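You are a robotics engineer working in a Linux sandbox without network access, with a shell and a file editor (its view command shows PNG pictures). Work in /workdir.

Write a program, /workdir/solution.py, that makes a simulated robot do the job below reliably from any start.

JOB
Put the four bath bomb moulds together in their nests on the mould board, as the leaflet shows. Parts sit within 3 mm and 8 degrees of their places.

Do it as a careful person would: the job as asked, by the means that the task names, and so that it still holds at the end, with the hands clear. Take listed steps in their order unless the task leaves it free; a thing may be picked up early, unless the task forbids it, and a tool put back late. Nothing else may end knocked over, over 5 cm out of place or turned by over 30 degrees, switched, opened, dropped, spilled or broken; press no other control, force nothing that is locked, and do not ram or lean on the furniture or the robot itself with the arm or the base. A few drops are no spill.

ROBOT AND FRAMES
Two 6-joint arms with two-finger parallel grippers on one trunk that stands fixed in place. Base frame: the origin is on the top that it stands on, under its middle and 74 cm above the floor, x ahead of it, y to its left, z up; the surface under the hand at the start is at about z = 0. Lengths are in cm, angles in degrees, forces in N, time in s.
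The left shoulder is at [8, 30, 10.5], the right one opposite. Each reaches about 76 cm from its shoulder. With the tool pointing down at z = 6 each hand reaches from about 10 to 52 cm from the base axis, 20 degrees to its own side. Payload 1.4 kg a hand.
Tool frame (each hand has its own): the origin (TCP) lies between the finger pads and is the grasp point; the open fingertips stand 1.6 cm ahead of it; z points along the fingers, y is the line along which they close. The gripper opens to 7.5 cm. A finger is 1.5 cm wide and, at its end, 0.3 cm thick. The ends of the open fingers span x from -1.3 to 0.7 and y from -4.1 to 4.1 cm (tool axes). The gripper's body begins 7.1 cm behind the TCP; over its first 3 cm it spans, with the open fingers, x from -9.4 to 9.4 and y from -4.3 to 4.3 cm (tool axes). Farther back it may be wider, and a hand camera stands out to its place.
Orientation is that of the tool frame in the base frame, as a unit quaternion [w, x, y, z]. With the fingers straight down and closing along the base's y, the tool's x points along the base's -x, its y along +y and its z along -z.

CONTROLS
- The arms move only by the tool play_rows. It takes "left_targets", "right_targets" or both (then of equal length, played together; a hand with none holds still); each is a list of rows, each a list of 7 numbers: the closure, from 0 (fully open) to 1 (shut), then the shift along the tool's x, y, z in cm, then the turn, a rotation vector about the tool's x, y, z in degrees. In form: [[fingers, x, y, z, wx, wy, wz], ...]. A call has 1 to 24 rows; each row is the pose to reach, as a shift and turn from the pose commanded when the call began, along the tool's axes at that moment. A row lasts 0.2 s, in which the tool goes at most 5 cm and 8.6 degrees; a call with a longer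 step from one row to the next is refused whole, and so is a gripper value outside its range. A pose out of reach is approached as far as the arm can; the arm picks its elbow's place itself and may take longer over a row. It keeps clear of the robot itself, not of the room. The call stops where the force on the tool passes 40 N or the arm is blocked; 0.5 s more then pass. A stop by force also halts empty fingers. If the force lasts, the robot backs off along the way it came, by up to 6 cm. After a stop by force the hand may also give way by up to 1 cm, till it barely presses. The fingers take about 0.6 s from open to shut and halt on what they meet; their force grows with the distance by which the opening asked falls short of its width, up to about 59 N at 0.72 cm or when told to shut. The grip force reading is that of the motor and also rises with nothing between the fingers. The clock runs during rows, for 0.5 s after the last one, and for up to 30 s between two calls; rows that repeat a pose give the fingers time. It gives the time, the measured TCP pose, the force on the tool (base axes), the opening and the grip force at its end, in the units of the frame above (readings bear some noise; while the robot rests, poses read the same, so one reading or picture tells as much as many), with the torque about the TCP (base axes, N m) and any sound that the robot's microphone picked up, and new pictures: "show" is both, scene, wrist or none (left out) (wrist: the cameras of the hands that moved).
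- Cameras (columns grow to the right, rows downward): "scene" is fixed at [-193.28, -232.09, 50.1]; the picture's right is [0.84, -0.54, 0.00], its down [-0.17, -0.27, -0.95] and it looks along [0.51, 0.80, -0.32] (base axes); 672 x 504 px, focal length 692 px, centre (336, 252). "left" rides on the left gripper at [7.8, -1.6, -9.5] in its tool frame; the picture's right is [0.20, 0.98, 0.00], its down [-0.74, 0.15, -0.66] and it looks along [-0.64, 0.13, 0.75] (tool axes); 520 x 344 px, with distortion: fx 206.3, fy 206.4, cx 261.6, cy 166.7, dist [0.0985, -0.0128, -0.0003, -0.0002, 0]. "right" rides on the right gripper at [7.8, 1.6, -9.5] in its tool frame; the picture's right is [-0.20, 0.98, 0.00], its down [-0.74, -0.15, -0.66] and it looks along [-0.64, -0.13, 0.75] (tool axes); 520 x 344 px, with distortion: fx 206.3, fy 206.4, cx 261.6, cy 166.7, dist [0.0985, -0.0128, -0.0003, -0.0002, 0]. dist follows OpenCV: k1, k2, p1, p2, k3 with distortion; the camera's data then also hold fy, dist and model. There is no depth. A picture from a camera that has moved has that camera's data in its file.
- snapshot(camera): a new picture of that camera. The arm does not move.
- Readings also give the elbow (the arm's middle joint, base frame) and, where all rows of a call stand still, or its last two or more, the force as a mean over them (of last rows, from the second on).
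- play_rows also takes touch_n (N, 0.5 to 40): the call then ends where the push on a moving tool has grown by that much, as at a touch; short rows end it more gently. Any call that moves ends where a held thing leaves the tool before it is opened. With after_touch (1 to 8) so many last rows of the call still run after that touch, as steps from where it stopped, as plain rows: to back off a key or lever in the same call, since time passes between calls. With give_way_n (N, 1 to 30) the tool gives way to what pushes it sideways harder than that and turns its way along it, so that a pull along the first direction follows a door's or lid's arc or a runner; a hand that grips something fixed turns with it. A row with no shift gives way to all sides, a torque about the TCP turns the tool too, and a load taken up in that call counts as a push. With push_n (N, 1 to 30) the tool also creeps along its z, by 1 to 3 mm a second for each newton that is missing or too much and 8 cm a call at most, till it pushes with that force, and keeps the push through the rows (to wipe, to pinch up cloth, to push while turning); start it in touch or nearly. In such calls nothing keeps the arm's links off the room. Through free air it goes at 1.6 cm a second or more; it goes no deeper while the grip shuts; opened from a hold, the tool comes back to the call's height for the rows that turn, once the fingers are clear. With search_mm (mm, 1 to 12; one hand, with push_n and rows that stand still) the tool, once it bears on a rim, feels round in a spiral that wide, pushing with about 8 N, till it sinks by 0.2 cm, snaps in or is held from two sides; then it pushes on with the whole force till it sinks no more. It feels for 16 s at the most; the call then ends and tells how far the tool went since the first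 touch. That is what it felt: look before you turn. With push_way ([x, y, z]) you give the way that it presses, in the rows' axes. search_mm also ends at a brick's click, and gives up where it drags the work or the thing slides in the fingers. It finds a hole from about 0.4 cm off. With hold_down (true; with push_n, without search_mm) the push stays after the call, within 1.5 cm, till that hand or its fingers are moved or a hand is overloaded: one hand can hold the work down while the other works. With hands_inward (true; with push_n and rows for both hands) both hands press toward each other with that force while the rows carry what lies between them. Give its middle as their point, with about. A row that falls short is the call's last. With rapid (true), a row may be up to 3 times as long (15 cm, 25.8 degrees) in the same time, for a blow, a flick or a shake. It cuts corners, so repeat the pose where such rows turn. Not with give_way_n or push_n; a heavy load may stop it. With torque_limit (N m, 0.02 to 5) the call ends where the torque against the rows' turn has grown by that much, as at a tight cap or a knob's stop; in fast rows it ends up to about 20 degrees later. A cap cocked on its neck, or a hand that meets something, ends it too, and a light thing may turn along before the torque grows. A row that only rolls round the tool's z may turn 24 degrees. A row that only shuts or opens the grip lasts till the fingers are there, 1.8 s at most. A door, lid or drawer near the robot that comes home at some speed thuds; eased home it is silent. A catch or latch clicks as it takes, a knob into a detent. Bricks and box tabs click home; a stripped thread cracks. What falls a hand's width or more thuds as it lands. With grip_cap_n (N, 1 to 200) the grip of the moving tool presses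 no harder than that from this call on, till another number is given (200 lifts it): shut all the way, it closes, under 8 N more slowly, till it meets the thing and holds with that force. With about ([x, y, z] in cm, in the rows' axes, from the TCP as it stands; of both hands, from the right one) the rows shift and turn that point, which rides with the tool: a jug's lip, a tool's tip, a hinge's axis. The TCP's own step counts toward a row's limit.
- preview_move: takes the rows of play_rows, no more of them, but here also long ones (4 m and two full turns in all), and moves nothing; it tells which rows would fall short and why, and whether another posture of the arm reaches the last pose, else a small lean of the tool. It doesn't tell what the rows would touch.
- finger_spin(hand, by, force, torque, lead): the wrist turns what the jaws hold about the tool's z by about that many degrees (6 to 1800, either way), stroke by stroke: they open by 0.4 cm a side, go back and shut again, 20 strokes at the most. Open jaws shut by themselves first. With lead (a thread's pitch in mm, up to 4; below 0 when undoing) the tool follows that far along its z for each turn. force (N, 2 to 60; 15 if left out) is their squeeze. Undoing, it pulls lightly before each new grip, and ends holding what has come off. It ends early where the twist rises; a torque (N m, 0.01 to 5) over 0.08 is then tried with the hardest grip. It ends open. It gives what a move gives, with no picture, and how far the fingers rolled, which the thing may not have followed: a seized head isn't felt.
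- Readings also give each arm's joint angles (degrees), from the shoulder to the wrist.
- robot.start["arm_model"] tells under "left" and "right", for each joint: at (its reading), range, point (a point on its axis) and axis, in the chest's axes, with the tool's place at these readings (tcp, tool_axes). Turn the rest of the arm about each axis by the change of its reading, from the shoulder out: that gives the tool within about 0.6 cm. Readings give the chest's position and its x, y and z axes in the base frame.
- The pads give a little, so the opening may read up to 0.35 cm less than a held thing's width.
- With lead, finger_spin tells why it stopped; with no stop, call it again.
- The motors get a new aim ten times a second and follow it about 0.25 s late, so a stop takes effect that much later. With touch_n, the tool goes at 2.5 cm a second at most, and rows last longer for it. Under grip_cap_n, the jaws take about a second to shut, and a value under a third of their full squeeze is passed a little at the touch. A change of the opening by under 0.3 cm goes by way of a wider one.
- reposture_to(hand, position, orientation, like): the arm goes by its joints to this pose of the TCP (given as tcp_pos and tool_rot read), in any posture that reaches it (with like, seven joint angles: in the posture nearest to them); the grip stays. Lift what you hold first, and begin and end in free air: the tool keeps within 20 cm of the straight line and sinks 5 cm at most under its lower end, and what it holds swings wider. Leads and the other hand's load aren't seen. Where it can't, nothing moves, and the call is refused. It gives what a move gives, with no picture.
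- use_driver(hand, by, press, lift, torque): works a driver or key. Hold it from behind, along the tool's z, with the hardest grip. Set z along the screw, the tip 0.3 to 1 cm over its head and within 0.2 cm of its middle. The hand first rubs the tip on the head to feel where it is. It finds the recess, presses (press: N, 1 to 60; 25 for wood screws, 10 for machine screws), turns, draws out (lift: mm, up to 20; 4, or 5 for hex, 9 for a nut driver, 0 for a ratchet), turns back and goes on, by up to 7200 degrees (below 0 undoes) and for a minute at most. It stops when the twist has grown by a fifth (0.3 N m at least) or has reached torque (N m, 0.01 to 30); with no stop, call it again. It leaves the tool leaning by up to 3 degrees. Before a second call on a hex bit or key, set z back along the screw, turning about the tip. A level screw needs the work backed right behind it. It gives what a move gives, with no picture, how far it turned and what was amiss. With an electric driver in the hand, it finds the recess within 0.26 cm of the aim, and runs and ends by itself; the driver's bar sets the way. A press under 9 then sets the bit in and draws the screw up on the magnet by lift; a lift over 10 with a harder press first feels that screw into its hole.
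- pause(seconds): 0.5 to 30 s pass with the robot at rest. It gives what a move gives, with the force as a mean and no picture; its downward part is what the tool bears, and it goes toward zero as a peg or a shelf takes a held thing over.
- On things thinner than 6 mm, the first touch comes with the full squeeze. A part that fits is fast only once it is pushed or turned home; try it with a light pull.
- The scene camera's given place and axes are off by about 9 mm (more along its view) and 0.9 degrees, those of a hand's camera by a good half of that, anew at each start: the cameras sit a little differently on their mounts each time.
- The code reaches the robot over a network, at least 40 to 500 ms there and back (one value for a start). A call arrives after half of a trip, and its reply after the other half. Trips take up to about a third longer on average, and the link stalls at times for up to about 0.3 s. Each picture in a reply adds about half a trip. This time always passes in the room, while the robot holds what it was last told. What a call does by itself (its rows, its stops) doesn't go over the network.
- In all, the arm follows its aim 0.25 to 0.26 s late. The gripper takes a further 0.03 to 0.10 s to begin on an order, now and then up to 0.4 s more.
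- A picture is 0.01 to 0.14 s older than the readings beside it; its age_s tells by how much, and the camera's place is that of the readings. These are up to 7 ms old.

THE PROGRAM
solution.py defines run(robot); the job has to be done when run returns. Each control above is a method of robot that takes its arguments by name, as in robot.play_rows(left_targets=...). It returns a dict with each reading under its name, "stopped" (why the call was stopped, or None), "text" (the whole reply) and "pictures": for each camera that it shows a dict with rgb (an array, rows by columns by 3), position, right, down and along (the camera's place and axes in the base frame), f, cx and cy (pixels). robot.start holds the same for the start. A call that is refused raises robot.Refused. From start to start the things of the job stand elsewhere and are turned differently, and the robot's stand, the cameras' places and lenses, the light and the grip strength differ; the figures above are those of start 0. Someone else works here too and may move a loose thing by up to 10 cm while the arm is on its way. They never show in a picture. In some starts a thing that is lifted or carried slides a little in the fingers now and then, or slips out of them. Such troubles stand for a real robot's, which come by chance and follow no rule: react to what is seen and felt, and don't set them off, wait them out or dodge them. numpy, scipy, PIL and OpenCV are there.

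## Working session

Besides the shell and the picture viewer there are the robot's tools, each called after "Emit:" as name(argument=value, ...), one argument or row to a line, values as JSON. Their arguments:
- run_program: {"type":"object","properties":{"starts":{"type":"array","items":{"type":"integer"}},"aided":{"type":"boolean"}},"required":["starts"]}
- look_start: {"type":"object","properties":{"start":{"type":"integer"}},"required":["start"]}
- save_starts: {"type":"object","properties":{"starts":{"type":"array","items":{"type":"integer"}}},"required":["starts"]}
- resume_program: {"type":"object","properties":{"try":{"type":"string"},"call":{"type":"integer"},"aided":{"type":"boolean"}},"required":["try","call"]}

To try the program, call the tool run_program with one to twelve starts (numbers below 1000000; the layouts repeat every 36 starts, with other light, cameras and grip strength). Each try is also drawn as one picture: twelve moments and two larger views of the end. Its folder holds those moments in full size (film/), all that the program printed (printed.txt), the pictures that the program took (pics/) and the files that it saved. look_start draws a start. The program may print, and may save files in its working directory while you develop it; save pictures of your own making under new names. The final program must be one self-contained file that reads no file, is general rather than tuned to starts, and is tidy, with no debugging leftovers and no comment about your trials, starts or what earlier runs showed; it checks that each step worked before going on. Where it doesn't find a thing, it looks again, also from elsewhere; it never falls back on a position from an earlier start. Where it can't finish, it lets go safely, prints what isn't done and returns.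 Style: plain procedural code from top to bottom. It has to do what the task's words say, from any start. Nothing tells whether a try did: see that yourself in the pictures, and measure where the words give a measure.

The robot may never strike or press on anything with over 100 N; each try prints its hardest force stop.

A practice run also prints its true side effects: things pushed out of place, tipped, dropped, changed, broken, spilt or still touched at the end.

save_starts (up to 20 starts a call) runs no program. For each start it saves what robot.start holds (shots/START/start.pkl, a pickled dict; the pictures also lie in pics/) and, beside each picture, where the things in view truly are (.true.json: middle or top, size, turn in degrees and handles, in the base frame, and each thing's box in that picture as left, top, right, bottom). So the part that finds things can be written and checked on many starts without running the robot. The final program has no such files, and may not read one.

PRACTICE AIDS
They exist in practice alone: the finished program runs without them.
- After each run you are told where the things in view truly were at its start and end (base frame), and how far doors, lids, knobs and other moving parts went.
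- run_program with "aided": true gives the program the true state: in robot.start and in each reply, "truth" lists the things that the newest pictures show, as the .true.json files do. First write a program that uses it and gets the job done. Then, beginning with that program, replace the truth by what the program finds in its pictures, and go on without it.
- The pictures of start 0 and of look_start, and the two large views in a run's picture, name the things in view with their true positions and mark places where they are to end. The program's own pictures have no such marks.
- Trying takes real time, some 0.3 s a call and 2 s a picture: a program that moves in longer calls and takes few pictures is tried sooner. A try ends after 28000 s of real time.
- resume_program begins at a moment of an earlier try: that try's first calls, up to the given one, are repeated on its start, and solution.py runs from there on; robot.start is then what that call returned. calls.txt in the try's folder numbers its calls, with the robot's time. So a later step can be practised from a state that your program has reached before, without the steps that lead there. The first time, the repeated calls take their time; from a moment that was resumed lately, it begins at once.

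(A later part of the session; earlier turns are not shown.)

View /workdir/tmp/m.png

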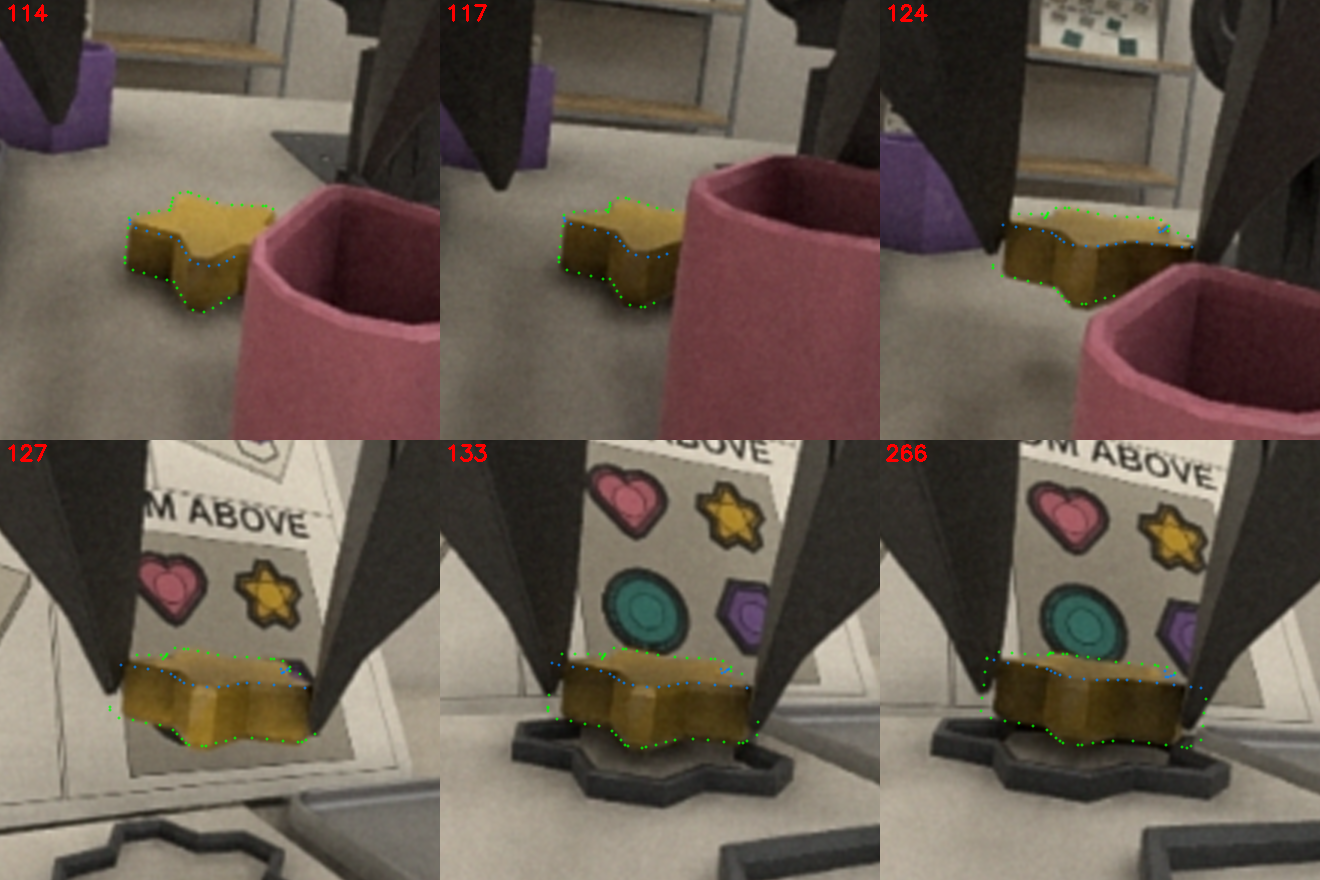

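```bash
cd /workdir && cat src/a_base.py
```

```text
"""Put the four bath bomb moulds together in their nests on the mould board.

The hand cameras find the board, the leaflet and the parts. One Kalman filter, fed by
fitting the known shapes to the picture edges, holds where they are and how each arm's
readings are off. Each part is lined up with its place by sight, lowered and checked.
Lengths are in cm, angles in radians, poses are 4 x 4 matrices.
"""
import re
from contextlib import suppress
from itertools import product
from types import SimpleNamespace as Record

import cv2
import numpy as np
from numpy import radians as rad
from scipy.spatial import ConvexHull
from scipy.spatial.transform import Rotation

HANDS = ("left", "right")
ORDER = ("star base", "heart base", "star sleeve", "heart sleeve", "hexagon cup", "round cup",
         "hexagon plunger", "round plunger", "star plunger", "heart plunger")

# The moulds, as seen from above with the board upright as in the leaflet.
HEART_HALF = np.array([(0.177, -2.159), (2.181, 0.138), (2.396, 0.754), (2.297, 1.414),
                       (1.873, 1.923), (1.241, 2.159), (0.569, 2.026)])
NEST = {"heart": (-4.31, 4.225), "star": (4.31, 4.3), "round": (-4.31, -4.035), "hexagon": (4.32, -4.015)}
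SYMMETRY = {"heart": 1, "star": 5, "round": 12, "hexagon": 6}
HUE = {"heart": (-24, 15), "star": (46, 20), "round": (184, 22), "hexagon": (-98, 22)}
HEIGHT = {"base": 1.4, "sleeve": 4.4, "cup": 4.4, "plunger": 5.4}
BOARD_TOP, RIM_TOP = 1.2, 1.7

# The two pans, which lie on either side in front of the leaflet.
PAN_FLOOR, PAN_RIM, PAN_HALF, PAN_PLACES = 0.4, 1.1, (9.75, 10.5), ((-10.5, -23.5), (-10.5, 23.5))

# The coloured drawings on the leaflet: to the left of its middle, and up along its face.
LEAFLET_TILT = rad(30)
DRAWINGS = {
    "heart": [(1.5, 26.9), (-8.8, 26.9), (6.1, 22.9), (-4.2, 22.8), (16.4, 9.3), (4.1, 11.1), (-10.3, 9.9)],
    "star": [(5.7, 26.9), (-4.8, 26.9), (2.9, 22.0), (-7.5, 21.8), (13.1, 8.5), (-0.9, 9.8), (-15.4, 9.8)],
    "round": [(-19.2, 26.9), (-13.2, 21.0), (17.6, 6.6), (5.9, 7.6), (-10.3, 4.8)],
    "hexagon": [(-15.1, 26.9), (-16.6, 20.2), (14.3, 5.8), (1.0, 6.4), (-15.4, 4.8)]}

# The arm and the gripper. A finger's y is counted outward from its pad.
UPPER_ARM, FOREARM, FOREARM_BEND, WRIST = 26.4, np.hypot(24.5, 6.0), np.arctan2(6.0, 24.5), 7.41
TOOL_OFFSET = np.array([4.4, 0.0, 16.63])
DOWN = np.diag([-1.0, 1.0, -1.0])
JOINT_LOW, JOINT_HIGH = rad([-135, -80, 20, -88, -88, -118]), rad([135, 118, 172, 88, 88, 118])
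FRICTION = rad([0.12, 0.33, 0.27, 0.2, 0.25, 0.22])
FULL_OPENING, EMPTY, GRIP_FORCE = 7.5, 0.8, 45
LEANS = (-35, -28, -20, -10, 0, 7, 14, 21, 28, 35, 42)
SIDE_LEANS = (-150, -138, -110, -90, -77, -69, -62, -55, -45, 45, 55, 65, 73, 80, 90, 110, 140, 152)
RELEASE_TILTS = ((0, 0), (12, 0.7), (21, 1.4), (30, 2.5), (90, 10), (107, 11))
FINGER_EDGES = (([(0.666, 0.416, 0.935), (0.62, 0.787, -1.065), (0.68, 2.162, -4.565)], 1),
                ([(-1.036, 0.031, 0.935), (-2.833, 0.119, -1.065), (-4.924, 0.269, -3.365)], -1))
FINGER_HULL = np.array([(0.8, -0.03, 1.8), (-0.6, -0.03, 1.8), (0.8, 0.45, 1.8), (-0.6, 0.45, 1.8),
                        (0.8, -0.03, -7), (0.8, 3.0, -5.5), (-5.3, -0.03, -3.3), (-9.6, -0.03, -6),
                        (-9.6, 3.0, -6)])
FINGER_POINTS = np.array([(0.66, 0.3, 1.6), (-0.45, 0.3, 1.6), (0.65, 0.6, 0), (-1.8, 0.4, 0.1),
                          (0.65, 1.2, -2), (-3.3, 0.6, -1.6), (0.68, 2.2, -4.5), (-4.9, 1.0, -3.4),
                          (-7.2, 1.8, -4.6), (0.68, 2.3, -6), (-4.4, 2.3, -5.4), (-9.4, 2.3, -5.6),
                          (-9.4, 0, -5.6), (-1.9, 2.3, -5.2), (-6.9, 2.3, -5.5), (-1.6, 1.5, -3)])
BODY_BALLS = np.array([(-7.4, 2.3, -8, 2.1), (-7.4, -2.3, -8, 2.1), (-1.3, 2.3, -8, 2.1),
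                       (-1.3, -2.3, -8, 2.1), (-4.4, 0, -12, 3.2), (3, 0, -11, 1.5)])

# What the filter holds for an arm: joint offsets, sag, tool offset and a passing wobble.
WOBBLE = np.r_[[0.1] * 3, rad([0.3] * 3)]
ARM_SPREAD = np.r_[rad([2.5] * 6), rad([0.8] * 3), [0.2] * 3, rad([0.4] * 3), WOBBLE]

# How many pixels away edges are sought, round by round, for a thing whose pose is only roughly known.
WIDE_REACHES = (16, 12, 8, 5, 3, 3, 2, 2)


class Trouble(Exception):
    """A step did not work out."""


class Lost(Trouble):
    """A thing is no longer where it was."""


class Impasse(Trouble):
    """A search for a thing, or for a grasp on it, came to nothing."""


class NoWay(Trouble):
    """There is no clear path to a pose."""


# ---------------------------------------------------------------- poses

def turn(axis, angle):
    """Rotation matrices about a coordinate axis."""
    R = np.zeros(np.shape(angle) + (3, 3))
    i, j = (axis + 1) % 3, (axis + 2) % 3
    R[..., axis, axis] = 1
    R[..., i, i] = R[..., j, j] = np.cos(angle)
    R[..., j, i], R[..., i, j] = np.sin(angle), -np.sin(angle)
    return R


def vector(*parts):
    return np.stack(np.broadcast_arrays(*parts), -1)


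def pose(R=np.eye(3), t=(0, 0, 0)):
    T = np.zeros(np.broadcast_shapes(np.shape(R)[:-2], np.shape(t)[:-1]) + (4, 4))
    T[..., :3, :3], T[..., :3, 3], T[..., 3, 3] = R, t, 1
    return T


def flat(x, y, z, yaw=0.0):
    return pose(turn(2, yaw), vector(x, y, z))


def inv(T):
    return np.linalg.inv(T)


def apply(T, points):
    return np.asarray(points) @ np.swapaxes(T[..., :3, :3], -1, -2) + T[..., None, :3, 3]


def nudge(d):
    """The pose of a shift and a rotation vector."""
    d = np.array(d, float)
    R = Rotation.from_rotvec(d[..., 3:].reshape(-1, 3)).as_matrix()
    return pose(R.reshape(d.shape[:-1] + (3, 3)), d[..., :3])


def twist(T):
    """The shift and the rotation vector of a pose."""
    turned = Rotation.from_matrix(T[..., :3, :3].reshape(-1, 3, 3)).as_rotvec()
    return np.concatenate([T[..., :3, 3], turned.reshape(T.shape[:-2] + (3,))], -1)


def adjoint(T):
    """Maps a small nudge before T to the same nudge after T."""
    back = inv(T)
    R = back[:3, :3]
    return np.block([[R, np.cross(back[:3, 3], R.T).T], [np.zeros((3, 3)), R]])


def wrap(angle, period=2 * np.pi):
    return (angle + period / 2) % period - period / 2


def yaw_of(T):
    return np.arctan2(T[..., 1, 0], T[..., 0, 0])


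def tilt_of(T):
    return np.arccos(np.clip(T[..., 2, 2], -1, 1))


def length(v):
    return np.linalg.norm(v, axis=-1)


# ---------------------------------------------------------------- shapes

def normals(outline):
    side = np.roll(outline, -1, 0) - outline
    return side[:, ::-1] * [1, -1] / length(side)[:, None]


def grow(outline, by):
    n = normals(outline)
    m = np.roll(n, 1, 0)
    return outline + by * (n + m) / (1 + (n * m).sum(1))[:, None]


def polygon(radius, corners):
    a = np.arange(corners) * 2 * np.pi / corners
    return radius * vector(np.cos(a), np.sin(a))


def outline_of(family):
    if family == "heart":
        return np.vstack([HEART_HALF, [(0, 1.486)], HEART_HALF[::-1] * [-1, 1]])
    if family == "star":
        ray = np.array([(2.395, -0.256), (2.395, 0.256), (1.21, 0.879)])
        return np.vstack([ray @ turn(2, rad(90 + 72 * k))[:2, :2].T for k in range(5)])
    return polygon(2.349, 24) if family == "round" else polygon(2.499, 6)


def prisms_of(name):
    """A thing as prisms: outer outline, inner outline or None, bottom, top, and the bevels there."""
    if name == "board":
        return [(grow(outline_of(f), 0.8) + at, grow(outline_of(f), 0.46) + at, BOARD_TOP, RIM_TOP, 0, 0.09)
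                for f, at in NEST.items()]
    family, kind = name.split()
    outline = outline_of(family)
    if kind == "base":
        return [(grow(outline, 0.03), None, 0, HEIGHT[kind], 0.16, 0.16)]
    if kind == "plunger":
        at = (0, 0.13 if family == "heart" else 0)
        return [(grow(outline, 0.03), None, 0, 1.8, 0.05, 0.12), (polygon(0.9, 16) + at, None, 1.8, 3.93, 0, 0),
                (polygon(1.26, 16) + at, None, 3.93, HEIGHT[kind], 0.1, 0.1)]
    outer, inner, floor = grow(outline, 0.4), grow(outline, 0.1), HEIGHT["base"]
    if kind == "sleeve":
        return [(outer, inner, 0, HEIGHT[kind], 0.03, 0.06)]
    return [(outer, None, 0, floor, 0.03, None), (outer, inner, floor, HEIGHT[kind], None, 0.06)]


def walls_of(prisms, fat=0.0):
    walls = []
    for k, (outer, inner, low, high, *_) in enumerate(prisms):
        for ring in [grow(outer, fat)] + ([] if inner is None else [grow(inner, -fat)]):
            walls += [(*a, *b, low, high + fat, k) for a, b in zip(ring, np.roll(ring, -1, 0))]
    return np.array(walls)


def make_shape(name):
    """Points along a thing's edges, each with its direction, its two faces' normals and its bevel."""
    prisms, rows = prisms_of(name), []
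    for outer, inner, low, high, low_bevel, high_bevel in prisms:
        for ring in [outer] + ([] if inner is None else [inner[::-1]]):
            faces = np.c_[normals(ring), np.zeros(len(ring))]
            for i, (a, b) in enumerate(zip(ring, np.roll(ring, -1, 0))):
                edges = [((*a, low), (*b, low), (0, 0, -1), low_bevel),
                         ((*a, high), (*b, high), (0, 0, 1), high_bevel)]
                if ring is outer and np.cross(faces[i - 1], faces[i])[2] > 0:
                    edges.append(((*a, low), (*a, high), faces[i - 1], 0))
                for start, end, other, bevel in (edge for edge in edges if edge[3] is not None):
                    way = np.subtract(end, start)
                    count = max(1, round(length(way) / 0.3))
                    rows += [(start + way * (k + 0.5) / count, way / length(way), faces[i], other,
                              (bevel, inner is not None, ring is not outer)) for k in range(count)]
    points, ways, face, other, notes = np.array(rows, float).transpose(1, 0, 2)
    return Record(prisms=prisms, points=points, ways=ways, face=face, other=other, bevel=notes[:, :1],
                  thin=notes[:, 1] > 0, hollow=notes[:, 2] > 0,
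                  walls=walls_of(prisms), fat_walls=walls_of(prisms, 0.12))


SHAPES = {name: make_shape(name) for name in ("board",) + ORDER}


def family_of(name):
    return name.split()[0]


def kind_of(name):
    return name.split()[-1]


def kin_of(name):
    return [other for other in ORDER if family_of(other) == family_of(name)]


def period_of(name):
    return 2 * np.pi / SYMMETRY.get(family_of(name), 1)


def middle_of(name):
    return flat(0, 0, HEIGHT[kind_of(name)] / 2)


def flips_of(name):
    """Bases and sleeves are the same either way up."""
    over = middle_of(name) @ pose(turn(1, np.pi)) @ inv(middle_of(name))
    return [np.eye(4)] + [over] * (kind_of(name) in ("base", "sleeve"))


def holder_of(name):
    """The part that another one goes over or into, if any."""
    family, kind = name.split()
    tube = family + (" sleeve" if family + " sleeve" in ORDER else " cup")
    return {"sleeve": family + " base", "plunger": tube}.get(kind)


def seat_of(name):
    """A part's place in the board's frame, and how high above it the part begins to engage."""
    rest, entry = 0, HEIGHT["base"] if kind_of(name) == "sleeve" else RIM_TOP - BOARD_TOP
    if kind_of(name) == "plunger":
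        rest, entry = HEIGHT["base"], HEIGHT["sleeve"] - HEIGHT["base"]
    return flat(*NEST[family_of(name)], BOARD_TOP + rest), entry


def hidden_by_walls(walls, eye, points):
    """Which points have a solid made of these walls between them and the eye."""
    d = eye - points
    side = walls[:, 2:4] - walls[:, :2]
    ax, ay = walls[:, 0] - points[:, :1], walls[:, 1] - points[:, 1:2]
    den = d[:, :1] * side[:, 1] - d[:, 1:2] * side[:, 0] + 1e-12
    t, s = (ax * side[:, 1] - ay * side[:, 0]) / den, (ax * d[:, 1:2] - ay * d[:, :1]) / den
    z, meets, near = points[:, 2:] + t * d[:, 2:], (s >= 0) & (s < 1), 0.03 / length(d)
    hidden = (meets & (t > near[:, None]) & (t < 1) & (z > walls[:, 4]) & (z < walls[:, 5])).any(1)
    for k in np.unique(walls[:, 6]):
        own = walls[:, 6] == k
        for level in walls[own][0, 4:6]:
            cap = (level - points[:, 2]) / (d[:, 2] + 1e-12)
            inside = (meets[:, own] & (t[:, own] > cap[:, None])).sum(1) % 2 == 1
            hidden |= (cap > near) & (cap < 1) & inside
    return hidden


def hidden_by_hull(corners, eye, points):
    """Which points have the convex hull of these corners between them and the eye."""
    planes = ConvexHull(corners).equations
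    start = planes[:, :3] @ eye + planes[:, 3]
    rate = (points - eye) @ planes[:, :3].T + 1e-12
    t = -start / rate
    return np.where(rate < 0, t, 0).max(1) < np.where(rate > 0, t, 1).min(1)


def box_corners(low, high):
    return np.array(list(product(*zip(low, high))), float)


def on_fingers(points, opening):
    """Points given for one finger, on both fingers in the tool frame."""
    one = points + vector(0, np.divide(opening, 2), 0)[..., None, :]
    return np.concatenate([one, one * (1, -1, 1)], -2)


def hidden_by_gripper(opening, eye, points):
    hulls = np.split(on_fingers(FINGER_HULL, opening), 2) + [box_corners((-10, -5, -20), (1, 5, -5.6))]
    return np.any([hidden_by_hull(hull, eye, points) for hull in hulls], 0)


def leaflet_boxes():
    """The leaflet's prop, its card and the press beside it, as convex corner sets in the leaflet's frame."""
    prop = [(x, y, z) for y in (-17, 17) for x, z in ((0, 0), (15.3, 26.5), (19.6, 26.5), (19.6, 0))]
    card = [(x + back, y, z) for y in (-21, 21) for x, z in ((0, 0), (15.3, 26.5)) for back in (0, 1.8)]
    return [np.array(prop), np.array(card), box_corners((-8.4, 43, 0), (13, 150, 8)),
            box_corners((-2, 41.5, 0), (10, 150, 29))]


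# ---------------------------------------------------------------- the arms

def hand_pose(position, yaw, lean):
    """Fingers down and closing level, leaning forward, with the camera looking along yaw."""
    return pose(turn(2, yaw) @ turn(1, -np.asarray(lean)) @ DOWN, position)


def arm_points(arm, q):
    """Shoulder, elbow, wrist joint and roll centre, and the tool's pose, for joint angles."""
    swing, shoulder, elbow, wrist, side, roll = np.moveaxis(q, -1, 0)

    def along(pitch):
        return vector(np.sin(pitch) * np.cos(swing), np.sin(pitch) * np.sin(swing), np.cos(pitch))

    points = [arm.base + 2 * along(np.pi / 2)]
    for link, pitch in ((UPPER_ARM, shoulder), (FOREARM, shoulder + elbow - FOREARM_BEND),
                        (WRIST, shoulder + elbow + wrist)):
        points.append(points[-1] + link * along(pitch))
    R = turn(2, swing) @ turn(1, pitch - np.pi) @ turn(0, side) @ turn(2, roll) @ DOWN
    return points, pose(R, points[-1] + R @ TOOL_OFFSET)


def forward(arm, q):
    return arm_points(arm, q)[1]


def inverse(arm, T):
    """Joint angles for tool poses. Out of reach, the elbow comes out beyond its limit."""
    R = T[..., :3, :3]
    centre = T[..., :3, 3] - R @ TOOL_OFFSET - arm.base
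    swing = np.arctan2(centre[..., 1], centre[..., 0])
    M = turn(2, -swing) @ R @ DOWN
    pitch = np.arctan2(M[..., 0, 2], M[..., 2, 2]) + np.pi
    out = length(centre[..., :2]) - 2 - WRIST * np.sin(pitch)
    up = centre[..., 2] - WRIST * np.cos(pitch)
    bend = np.arccos(np.clip((out ** 2 + up ** 2 - UPPER_ARM ** 2 - FOREARM ** 2)
                             / (2 * UPPER_ARM * FOREARM), -1, 1))
    shoulder = np.arctan2(out, up) - np.arctan2(FOREARM * np.sin(bend), UPPER_ARM + FOREARM * np.cos(bend))
    elbow = bend + FOREARM_BEND
    return vector(swing, shoulder, elbow, pitch - shoulder - elbow,
                  -np.arcsin(np.clip(M[..., 1, 2], -1, 1)), np.arctan2(M[..., 1, 0], M[..., 1, 1]))


def joint_error(arm, q, errors):
    """How far the joints stand from their readings: fixed offsets, and sag under the hand's weight."""
    points, T = arm_points(arm, q)
    weight = apply(T, [(-4, 0, -15)])[..., 0, :]
    outward = vector(np.cos(q[..., 0]), np.sin(q[..., 0]), 0)
    levers = vector(*[((weight - p) * outward).sum(-1) / 30 for p in points[:3]])
    sag = errors[..., 6:9] * levers
    return errors[..., :6] + vector(0, sag[..., 0], sag[..., 1], sag[..., 2], 0, 0)


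def true_tool(arm, q, errors):
    """Where the tool truly is at these joint readings."""
    return forward(arm, q + joint_error(arm, q, errors)) @ nudge(errors[..., 9:15] + errors[..., 15:21])


def joints_for(S, arm, T):
    """The joint readings at which the tool truly is at T."""
    errors = S.state[arm.slot]
    q = inverse(arm, T @ inv(nudge(errors[9:15] + errors[15:21])))
    return q - joint_error(arm, q - errors[:6], errors)


def tool_now(S, arm):
    return true_tool(arm, arm.q, S.state[arm.slot])
```

```bash
cd /workdir && sed -n 1,380p src/b_see.py
```

```text
# ---------------------------------------------------------------- what is known

def new_world(robot):
    """The arms, and a filter with room for each arm's errors and each thing's pose."""
    S = Record(robot=robot, arms={}, things={}, slots={}, views=[], leaflet=None, pans=[], done=[],
               failed=[], shunned=[], lost=set(), astray=set(), slack=0.0)
    for k, name in enumerate(SHAPES):
        S.slots[name] = slice(42 + 6 * k, 48 + 6 * k)
    S.state = np.zeros(42 + 6 * len(SHAPES))
    S.cov = np.diag(np.r_[ARM_SPREAD, ARM_SPREAD, np.zeros(6 * len(SHAPES))] ** 2)
    for k, hand in enumerate(HANDS):
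        picture = robot.start["pictures"][hand]
        base = np.add(robot.start["arm_model"][hand]["point"][0], robot.start["chest position"])
        base[2] = robot.start["chest position"][2]
        lens = Record(focal=np.array([picture["f"], picture["fy"]]), dist=np.array(picture["dist"], float),
                      centre=np.array([picture["cx"], picture["cy"]]), size=picture["rgb"].shape[1::-1])
        lens.rays = pixel_rays(lens)
        arm = Record(hand=hand, base=base, slot=slice(21 * k, 21 * k + 21), lens=lens, held=None,
                     closure=0.0, sag=np.zeros(6), in_step=False)
        take_readings(arm, robot.start)
        axes = np.array([picture["right"], picture["down"], picture["along"]]).T
        arm.mount = inv(forward(arm, arm.q)) @ pose(Rotation.from_matrix(axes).as_matrix(), picture["position"])
        arm.aim = arm.seen_at = arm.q
        S.arms[hand] = arm
    return S


def take_readings(arm, reply):
    w, x, y, z = reply[arm.hand + "_tool_rot"]
    arm.q = inverse(arm, pose(Rotation.from_quat([x, y, z, w]).as_matrix(), reply[arm.hand + "_tcp_pos"]))
    arm.opening = reply[arm.hand + "_grip_width"]


def set_thing(S, name, on, T, spread):
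    """Note a thing at T in the frame of what it is on: the table, the board or a hand."""
    slot = S.slots[name]
    S.things[name] = Record(on=on, T=T)
    S.state[slot], S.cov[slot], S.cov[:, slot] = 0, 0, 0
    loosen(S, name, spread)


def loosen(S, name, spread):
    """Add doubt to a thing's pose: across, up, in tilt and in yaw (cm and degrees)."""
    across, up, tilt, yaw = spread
    yaw *= family_of(name) != "round"
    S.cov[S.slots[name], S.slots[name]] += np.diag(np.r_[across, across, up, rad([tilt, tilt, yaw])] ** 2)


def own_pose(S, name, state=None):
    return S.things[name].T @ nudge((S.state if state is None else state)[S.slots[name]])


def where(S, name, state=None):
    """A thing's pose in the base frame."""
    on, state = S.things[name].on, S.state if state is None else state
    if on in HANDS:
        under = true_tool(S.arms[on], S.arms[on].q, state[S.arms[on].slot])
    else:
        under = own_pose(S, "board", state) if on == "board" else np.eye(4)
    return under @ own_pose(S, name, state)


def centre_of(S, name):
    return (where(S, name) @ middle_of(name))[:3, 3]


def fade_wobble(S, arm, q):
    """The wobble that the last picture showed holds only near the posture it was taken in."""
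    keep = np.exp(-length(q - arm.seen_at) / 0.5 - 0.02)
    slot = slice(arm.slot.stop - 6, arm.slot.stop)
    S.state[slot] *= keep
    S.cov[slot] *= keep
    S.cov[:, slot] *= keep
    S.cov[slot, slot] += np.diag(WOBBLE ** 2) * (1 - keep ** 2)
    arm.seen_at = q


def camera_pose(S, view, state=None):
    arm = view.arm
    return true_tool(arm, view.q, (S.state if state is None else state)[..., arm.slot]) @ arm.mount


# ---------------------------------------------------------------- pictures

def pixels(lens, points):
    """Where points in the camera's frame show in its picture."""
    xy = points[..., :2] / np.maximum(points[..., 2:], 0.01)
    r2 = np.minimum((xy ** 2).sum(-1, keepdims=True), 3.5)
    return np.clip(lens.centre + lens.focal * xy * (1 + lens.dist[0] * r2 + lens.dist[1] * r2 ** 2), -3e3, 3e3)


def pixel_rays(lens):
    bent = (vector(*np.meshgrid(*map(np.arange, lens.size))) - lens.centre) / lens.focal
    xy = bent
    for _ in range(12):
        r2 = (xy ** 2).sum(-1, keepdims=True)
        xy = bent / (1 + lens.dist[0] * r2 + lens.dist[1] * r2 ** 2)
    return vector(xy[..., 0], xy[..., 1], 1.0).astype(np.float32)


def in_frame(lens, uv, border):
    return ((uv > border) & (uv < np.subtract(lens.size, border + 1))).all(-1)


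def sample(image, uv):
    uv = np.asarray(uv, np.float32)
    return cv2.remap(image, uv[..., 0], uv[..., 1], cv2.INTER_LINEAR)


def mask_of(lens, test):
    """A picture's mask from a test on a coarse grid of its rays."""
    rays = lens.rays[1::3, 1::3]
    coarse = test(rays.reshape(-1, 3)).reshape(rays.shape[:2]).astype(np.uint8)
    return cv2.resize(coarse, lens.size, interpolation=cv2.INTER_NEAREST) > 0


def gripper_mask(arm, opening):
    return mask_of(arm.lens, lambda rays: hidden_by_gripper(opening, arm.mount[:3, 3], apply(arm.mount, 50 * rays)))


def make_view(arm, picture):
    """A picture, white-balanced, with each pixel's colour as a point on the hue plane."""
    view = Record(arm=arm, q=arm.q, opening=arm.opening, rgb=picture["rgb"], free=~gripper_mask(arm, arm.opening))
    image = cv2.GaussianBlur(view.rgb.astype(np.float32), (0, 0), 0.6)
    shown = image[view.free][::7]
    bright = shown[shown.min(1) >= np.percentile(shown.min(1), 40)]
    view.image = image * np.float32(190 / np.maximum(np.median(bright, 0), 1))
    r, g, b = np.moveaxis((view.image + 8) / (view.image.sum(2, keepdims=True) + 24), 2, 0)
    view.chroma = vector((2 * r - g - b) / 6 ** 0.5, (g - b) / 2 ** 0.5).astype(np.float32)
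    return view


def colour_mask(view, family, strength=0.055):
    hue, tolerance = rad(HUE[family])
    chroma = cv2.GaussianBlur(view.chroma, (0, 0), 0.7)
    near = abs(wrap(np.arctan2(chroma[..., 1], chroma[..., 0]) - hue)) < tolerance
    return near & (length(chroma) > strength) & (view.image.max(2) > 30)


def across_edges(image, uv, normal, reach):
    """The picture along short lines across edge points, in half pixels."""
    steps = np.arange(-reach - 1, reach + 1.1, 0.5)
    return steps[1:-1], sample(image, uv[:, None] + normal[:, None] * steps[:, None])


def strongest(steps, strength, reach):
    """Offset and height of the best peak in each row, nearer ones preferred."""
    peaks = np.zeros_like(strength)
    middle = strength[:, 1:-1]
    peaks[:, 1:-1] = middle * ((middle >= strength[:, :-2]) & (middle > strength[:, 2:]))
    j = np.clip((peaks * np.exp(-(steps / reach) ** 2)).argmax(1), 1, len(steps) - 2)
    i = np.arange(len(j))
    a, b, c = strength[i, j - 1], strength[i, j], strength[i, j + 1]
    return steps[j] + 0.5 * np.clip(0.5 * (a - c) / np.minimum(a - 2 * b + c, -1e-6), -1, 1), peaks[i, j]


def edge_lines(lens, C, points, ways, outward):
    """Edge points in the picture, with normals that point off the thing."""
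    uv = pixels(lens, apply(C, points))
    normal = (pixels(lens, apply(C, points + 0.01 * ways)) - uv)[:, ::-1] * [1, -1]
    normal /= length(normal)[:, None] + 1e-9
    off = pixels(lens, apply(C, points + 0.01 * outward)) - uv
    return uv, normal * np.where((normal * off).sum(1) < 0, -1, 1)[:, None]


def edge_errors(lens, C, points, found, normal):
    """Distances of edge points from the edges found, and their slopes for a nudge of the thing."""
    moved = C @ nudge(np.vstack([np.zeros(6), 1e-4 * np.eye(6)]))
    errors = ((pixels(lens, apply(moved, points)) - found) * normal).sum(-1)
    return errors[0], (errors[1:] - errors[0]).T / 1e-4


def fit_mount(arm, views):
    """Find how the camera sits on the gripper from the outlines of the open fingers."""
    rows = [(np.add(a, s * np.subtract(b, a)), np.subtract(b, a), (0, side, 0)) for line, side in FINGER_EDGES
            for a, b in zip(line, line[1:]) for s in np.linspace(0.05, 0.95, 12)]
    points, ways, outward = np.array(rows).transpose(1, 0, 2)
    points, ways, outward = on_fingers(points, FULL_OPENING), on_fingers(ways, 0), on_fingers(outward, 0)
    image = np.mean([view.image.max(2) for view in views], 0)
    given = C = inv(arm.mount)
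    prior = np.diag(np.r_[[0.5] * 3, [0.008] * 3] ** -2.0)
    for reach in (24, 24, 16, 16, 10, 10, 6, 6, 4, 4, 3, 3, 2, 2):
        uv, normal = edge_lines(arm.lens, C, points, ways, outward)
        steps, shade = across_edges(image, uv, normal, reach)
        offset, strength = strongest(steps, np.maximum(shade[:, 2:] - shade[:, :-2], 0), reach)
        for _ in range(2):
            error, J = edge_errors(arm.lens, C, points, uv + normal * offset[:, None], normal)
            J = J @ adjoint(C)
            weight = np.clip((strength - 5) / 15, 0, 1) / (1 + (error / (0.3 * reach)) ** 2) / (0.5 * reach) ** 2
            pull = J.T @ (weight * error) + prior @ twist(C @ inv(given))
            C = nudge(-np.linalg.solve(J.T @ (J * weight[:, None]) + prior, pull)) @ C
    arm.mount = inv(C)


# ---------------------------------------------------------------- fitting known shapes

def in_camera(S, view, name, state=None):
    if S.things[name].on == view.arm.hand:
        return inv(view.arm.mount) @ own_pose(S, name, state)
    return inv(camera_pose(S, view, state)) @ where(S, name, state)


def visible_edges(S, view, name, state):
    """A thing's edge points in sight: their places, directions and outward ways, and which are on its outline."""
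    shape, C, arm = SHAPES[name], in_camera(S, view, name, state), view.arm
    eye = inv(C)[:3, 3]
    a, b = (((eye - shape.points) * face).sum(1) > 0 for face in (shape.face, shape.other))
    seen = apply(C, shape.points)
    crease = a & b & (shape.ways[:, 2] == 0) & ~shape.thin
    k = np.flatnonzero(((a != b) | crease) & (seen[:, 2] > 1) & in_frame(arm.lens, pixels(arm.lens, seen), 6))
    outward = shape.face + shape.other
    k = k[~hidden_by_walls(shape.walls, eye, shape.points[k] + 0.004 * outward[k])]
    k = k[~hidden_by_gripper(view.opening, arm.mount[:3, 3], apply(arm.mount, seen[k]))]
    if name != "board" and S.things[name].on != "board":
        camera = camera_pose(S, view, state)
        k = k[~hidden_by_scenery(S, camera[:3, 3], apply(camera, seen[k]))]
    for other in S.things:
        if other == name or (other == "board" and S.things[name].on != "board"):
            continue
        D = in_camera(S, view, other, state)
        middle = apply(D, [(0, 0, 2.5)])[0]
        if other == "board" or (length(np.cross(seen[k], middle)) < 4.5 * length(seen[k])).any():
            k = k[~hidden_by_walls(SHAPES[other].fat_walls, inv(D)[:3, 3], apply(inv(D), seen[k]))]
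    beyond = eye + 3 * (shape.points[k] + 0.02 * outward[k] - eye)
    outline = (a[k] != b[k]) & ~hidden_by_walls(shape.walls, eye, beyond)
    if name == "board":
        if any(thing.on != "table" for thing in S.things.values()):
            outline &= ~shape.hollow[k] | (shape.other[k, 2] < 0)
        k, outline = k[outline], outline[outline]
    on_cap = (a[k] != b[k]) & (a[k] == (((eye - shape.points[k]) * outward[k]).sum(1) > 0))
    points = shape.points[k] - shape.bevel[k] * np.where(on_cap[:, None], shape.face[k], shape.other[k])
    return Record(points=points, ways=shape.ways[k], outward=outward[k], outline=outline,
                  hollow=shape.hollow[k] & ~outline, blur=shape.bevel[k, 0] * ~outline)


def match_edges(view, name, C, edges, reach):
    """Look across a thing's edges for dark rims, for its colour's border or, close by, for any step."""
    uv, normal = edge_lines(view.arm.lens, C, edges.points, edges.ways, edges.outward)
    steps, shade = across_edges(view.image, uv, normal, reach)
    change = shade[:, 2:] - shade[:, :-2]
    if name == "board":
        strength = np.maximum(change.mean(2) - 6, 0)
    else:
        hue = rad(HUE[family_of(name)][0])
        colour = across_edges(view.chroma, uv, normal, reach + 1)[1] @ [np.cos(hue), np.sin(hue)]
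        if reach > 3:
            strength = 500 * np.maximum(colour[:, 2:-4] - colour[:, 4:-2], 0) * edges.outline[:, None]
        else:
            border = np.clip((colour[:, :-6] - colour[:, 6:]) / (0.4 * abs(colour[:, :-6]) + 0.02), 0.3, 1)
            strength = length(change) / 1.7 * np.where(edges.outline[:, None], border, 1)
            strength *= ~edges.hollow[:, None] | (change.sum(2) < 0)
    offset, strength = strongest(steps, strength, reach)
    offset += edges.outline * (0.26 if name == "board" else 0.45)
    return uv + normal * offset[:, None], normal, np.clip((strength - 2.5) / 7, 0, 1)


def state_slopes(S, view, name, state, camera_slopes):
    """How a thing's pose as the camera sees it changes with the filter's state."""
    slopes, on = np.zeros((6, len(state))), S.things[name].on
    slopes[:, S.slots[name]] = np.eye(6)
    if on == "board":
        slopes[:, S.slots["board"]] = adjoint(own_pose(S, name, state))
    if on != view.arm.hand:
        slopes[:, view.arm.slot] = -adjoint(in_camera(S, view, name, state)) @ camera_slopes
    return slopes


def fit_edges(S, view, names, reaches, start=None):
    """An iterated Kalman update on the things' edges. It changes nothing yet.

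    Gives the new state and covariance, how surprising they are, and for each thing
    the number of edge points in sight and the share of them that fit.
    """
    lens, state = view.arm.lens, S.state if start is None else start
    varied = S.state + 1e-4 * np.eye(len(state))[view.arm.slot]
    camera_slopes = twist(inv(camera_pose(S, view)) @ camera_pose(S, view, varied)).T / 1e-4
    for step, reach in enumerate(reaches):
        if step in (0, len(reaches) - 3):
            edges = {name: visible_edges(S, view, name, state) for name in names}
            fits = {name: (0, 0.0) for name in names}
        found = {name: match_edges(view, name, in_camera(S, view, name, state), edges[name], reach)
                 for name in names if len(edges[name].points) > 8}
        for _ in range(2):
            A, g = np.zeros_like(S.cov), np.zeros_like(state)
            for name, (spots, normal, sure) in found.items():
                points = edges[name].points
                C = in_camera(S, view, name, state)
                error, J = edge_errors(lens, C, points, spots, normal)
                weight = sure / (1 + (error / (0.25 * reach)) ** 2) / (0.3 * reach) ** 2
                weight *= min(1, 100 / (sure.sum() + 1))
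                slopes = state_slopes(S, view, name, state, camera_slopes)
                A += slopes.T @ (J.T @ (J * weight[:, None])) @ slopes
                g -= slopes.T @ (J.T @ (weight * error))
                close = abs(error) < 0.6 + (5 + 70 * edges[name].blur) / length(C[:3, 3])
                fits[name] = (len(points), float(np.mean(close & (sure > 0.2))))
            spread = np.eye(len(state)) + A @ S.cov
            pull = np.linalg.solve(spread, g + A @ (state - S.state))
            state = S.state + S.cov @ pull
    cov = np.linalg.solve(spread.T, S.cov)
    return Record(state=state, cov=(cov + cov.T) / 2, surprise=pull @ S.cov @ pull, fits=fits)


def fits_well(name, fit):
    count, share = fit.fits[name]
    return count >= 25 and share >= 0.55


def observe(S, view, names, reaches=(5, 3, 3, 2, 2)):
    """Update the filter with those of the things that show where they are expected. Gives their names."""
    fade_wobble(S, view.arm, view.q)
    names, loosened = [name for name in names if name in S.things], False
    while names:
        fit = fit_edges(S, view, names, reaches)
        poor = [name for name in names if not fits_well(name, fit)]
        if not loosened and (fit.surprise > 30 or any(fit.fits[name][0] >= 25 for name in poor)):
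            loosened, before = True, S.cov.copy()
            for name in names:
                loosen(S, name, (0.2, 0.2, 3, 4) if S.things[name].on in HANDS else (0.2, 0, 0, 2))
        elif poor:
            names = [name for name in names if name not in poor]
        else:
            S.state, S.cov = fit.state, fit.cov
            return names
    if loosened:
        S.cov = before
    return []


# ---------------------------------------------------------------- finding things

def hidden_by_scenery(S, eye, points):
    back = inv(S.leaflet)
    return np.any([hidden_by_hull(corners, apply(back, [eye])[0], apply(back, points))
                   for corners in leaflet_boxes()], 0)


def from_above(S, view, image, xs, ys, z):
    """A picture laid out on a level plane, with the mask of the cells that it shows."""
    points = apply(inv(camera_pose(S, view)), vector(*np.meshgrid(xs, ys), z))
    uv = pixels(view.arm.lens, points)
    shown = (sample(view.free.astype(np.uint8), uv) > 0) & (points[..., 2] > 1) & (length(points) < 55)
    return sample(image, uv), shown


def dark_lines(view, width):
    """How much, from 0 to 1, each pixel lies in a dark line of less than this width."""
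    dark = cv2.morphologyEx(view.image.max(2), cv2.MORPH_BLACKHAT, np.ones((width, width), np.uint8))
    return np.minimum(dark / 4 / width, 1)


def board_guesses(S, view):
    """Poses at which the dark nest rims, and the parts in them, would match the picture best."""
    cell, half = 0.4, 24
    xs, ys = np.arange(-5, 68, cell), np.arange(-85, 70, cell)
    rims = [SHAPES["board"].points[SHAPES["board"].other[:, 2] > 0]]
    rims += [apply(flat(*at, 0), np.c_[grow(outline_of(f), by), outline_of(f)[:, 0]])
             for f, at in NEST.items() for by in (-0.5, -1.0, 1.7)]
    layers = [(dark_lines(view, 15), RIM_TOP, rims[0], np.vstack(rims[1:]))]
    for family in sorted({family_of(name) for name, thing in S.things.items() if thing.on == "board"}):
        top = max(own_pose(S, name)[2, 3] + min(HEIGHT[kind_of(name)], 4.4) for name, thing in S.things.items()
                  if thing.on == "board" and family_of(name) == family and kind_of(name) != "plunger")
        ring = np.c_[polygon(1.4, 12) + NEST[family], np.zeros(12)]
        layers.append((0.25 * colour_mask(view, family).astype(np.float32), top - 0.5, ring, None))
    maps = [np.multiply(*from_above(S, view, image, xs, ys, z)) for image, z, _, _ in layers]
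    rows, columns = np.nonzero(maps[0])
    if len(rows) < 100:
        return []
    crop = np.s_[max(rows.min() - 5, 0):rows.max() + 5, max(columns.min() - 5, 0):columns.max() + 5]
    maps = [cv2.GaussianBlur(layer[crop], (0, 0), 1.0) for layer in maps]
    guesses = []
    for yaw in rad(np.arange(0, 360, 6)):
        score = 0
        for layer, (_, _, plus, minus) in zip(maps, layers):
            kernel = np.zeros((2 * half + 1, 2 * half + 1), np.float32)
            for points, sign in ((plus, 1), (minus, -1)):
                if points is not None:
                    at = np.clip(np.round(points @ turn(2, yaw).T / cell).astype(int) + half, 0, 2 * half)
                    np.add.at(kernel, (at[:, 1], at[:, 0]), sign / len(points))
```

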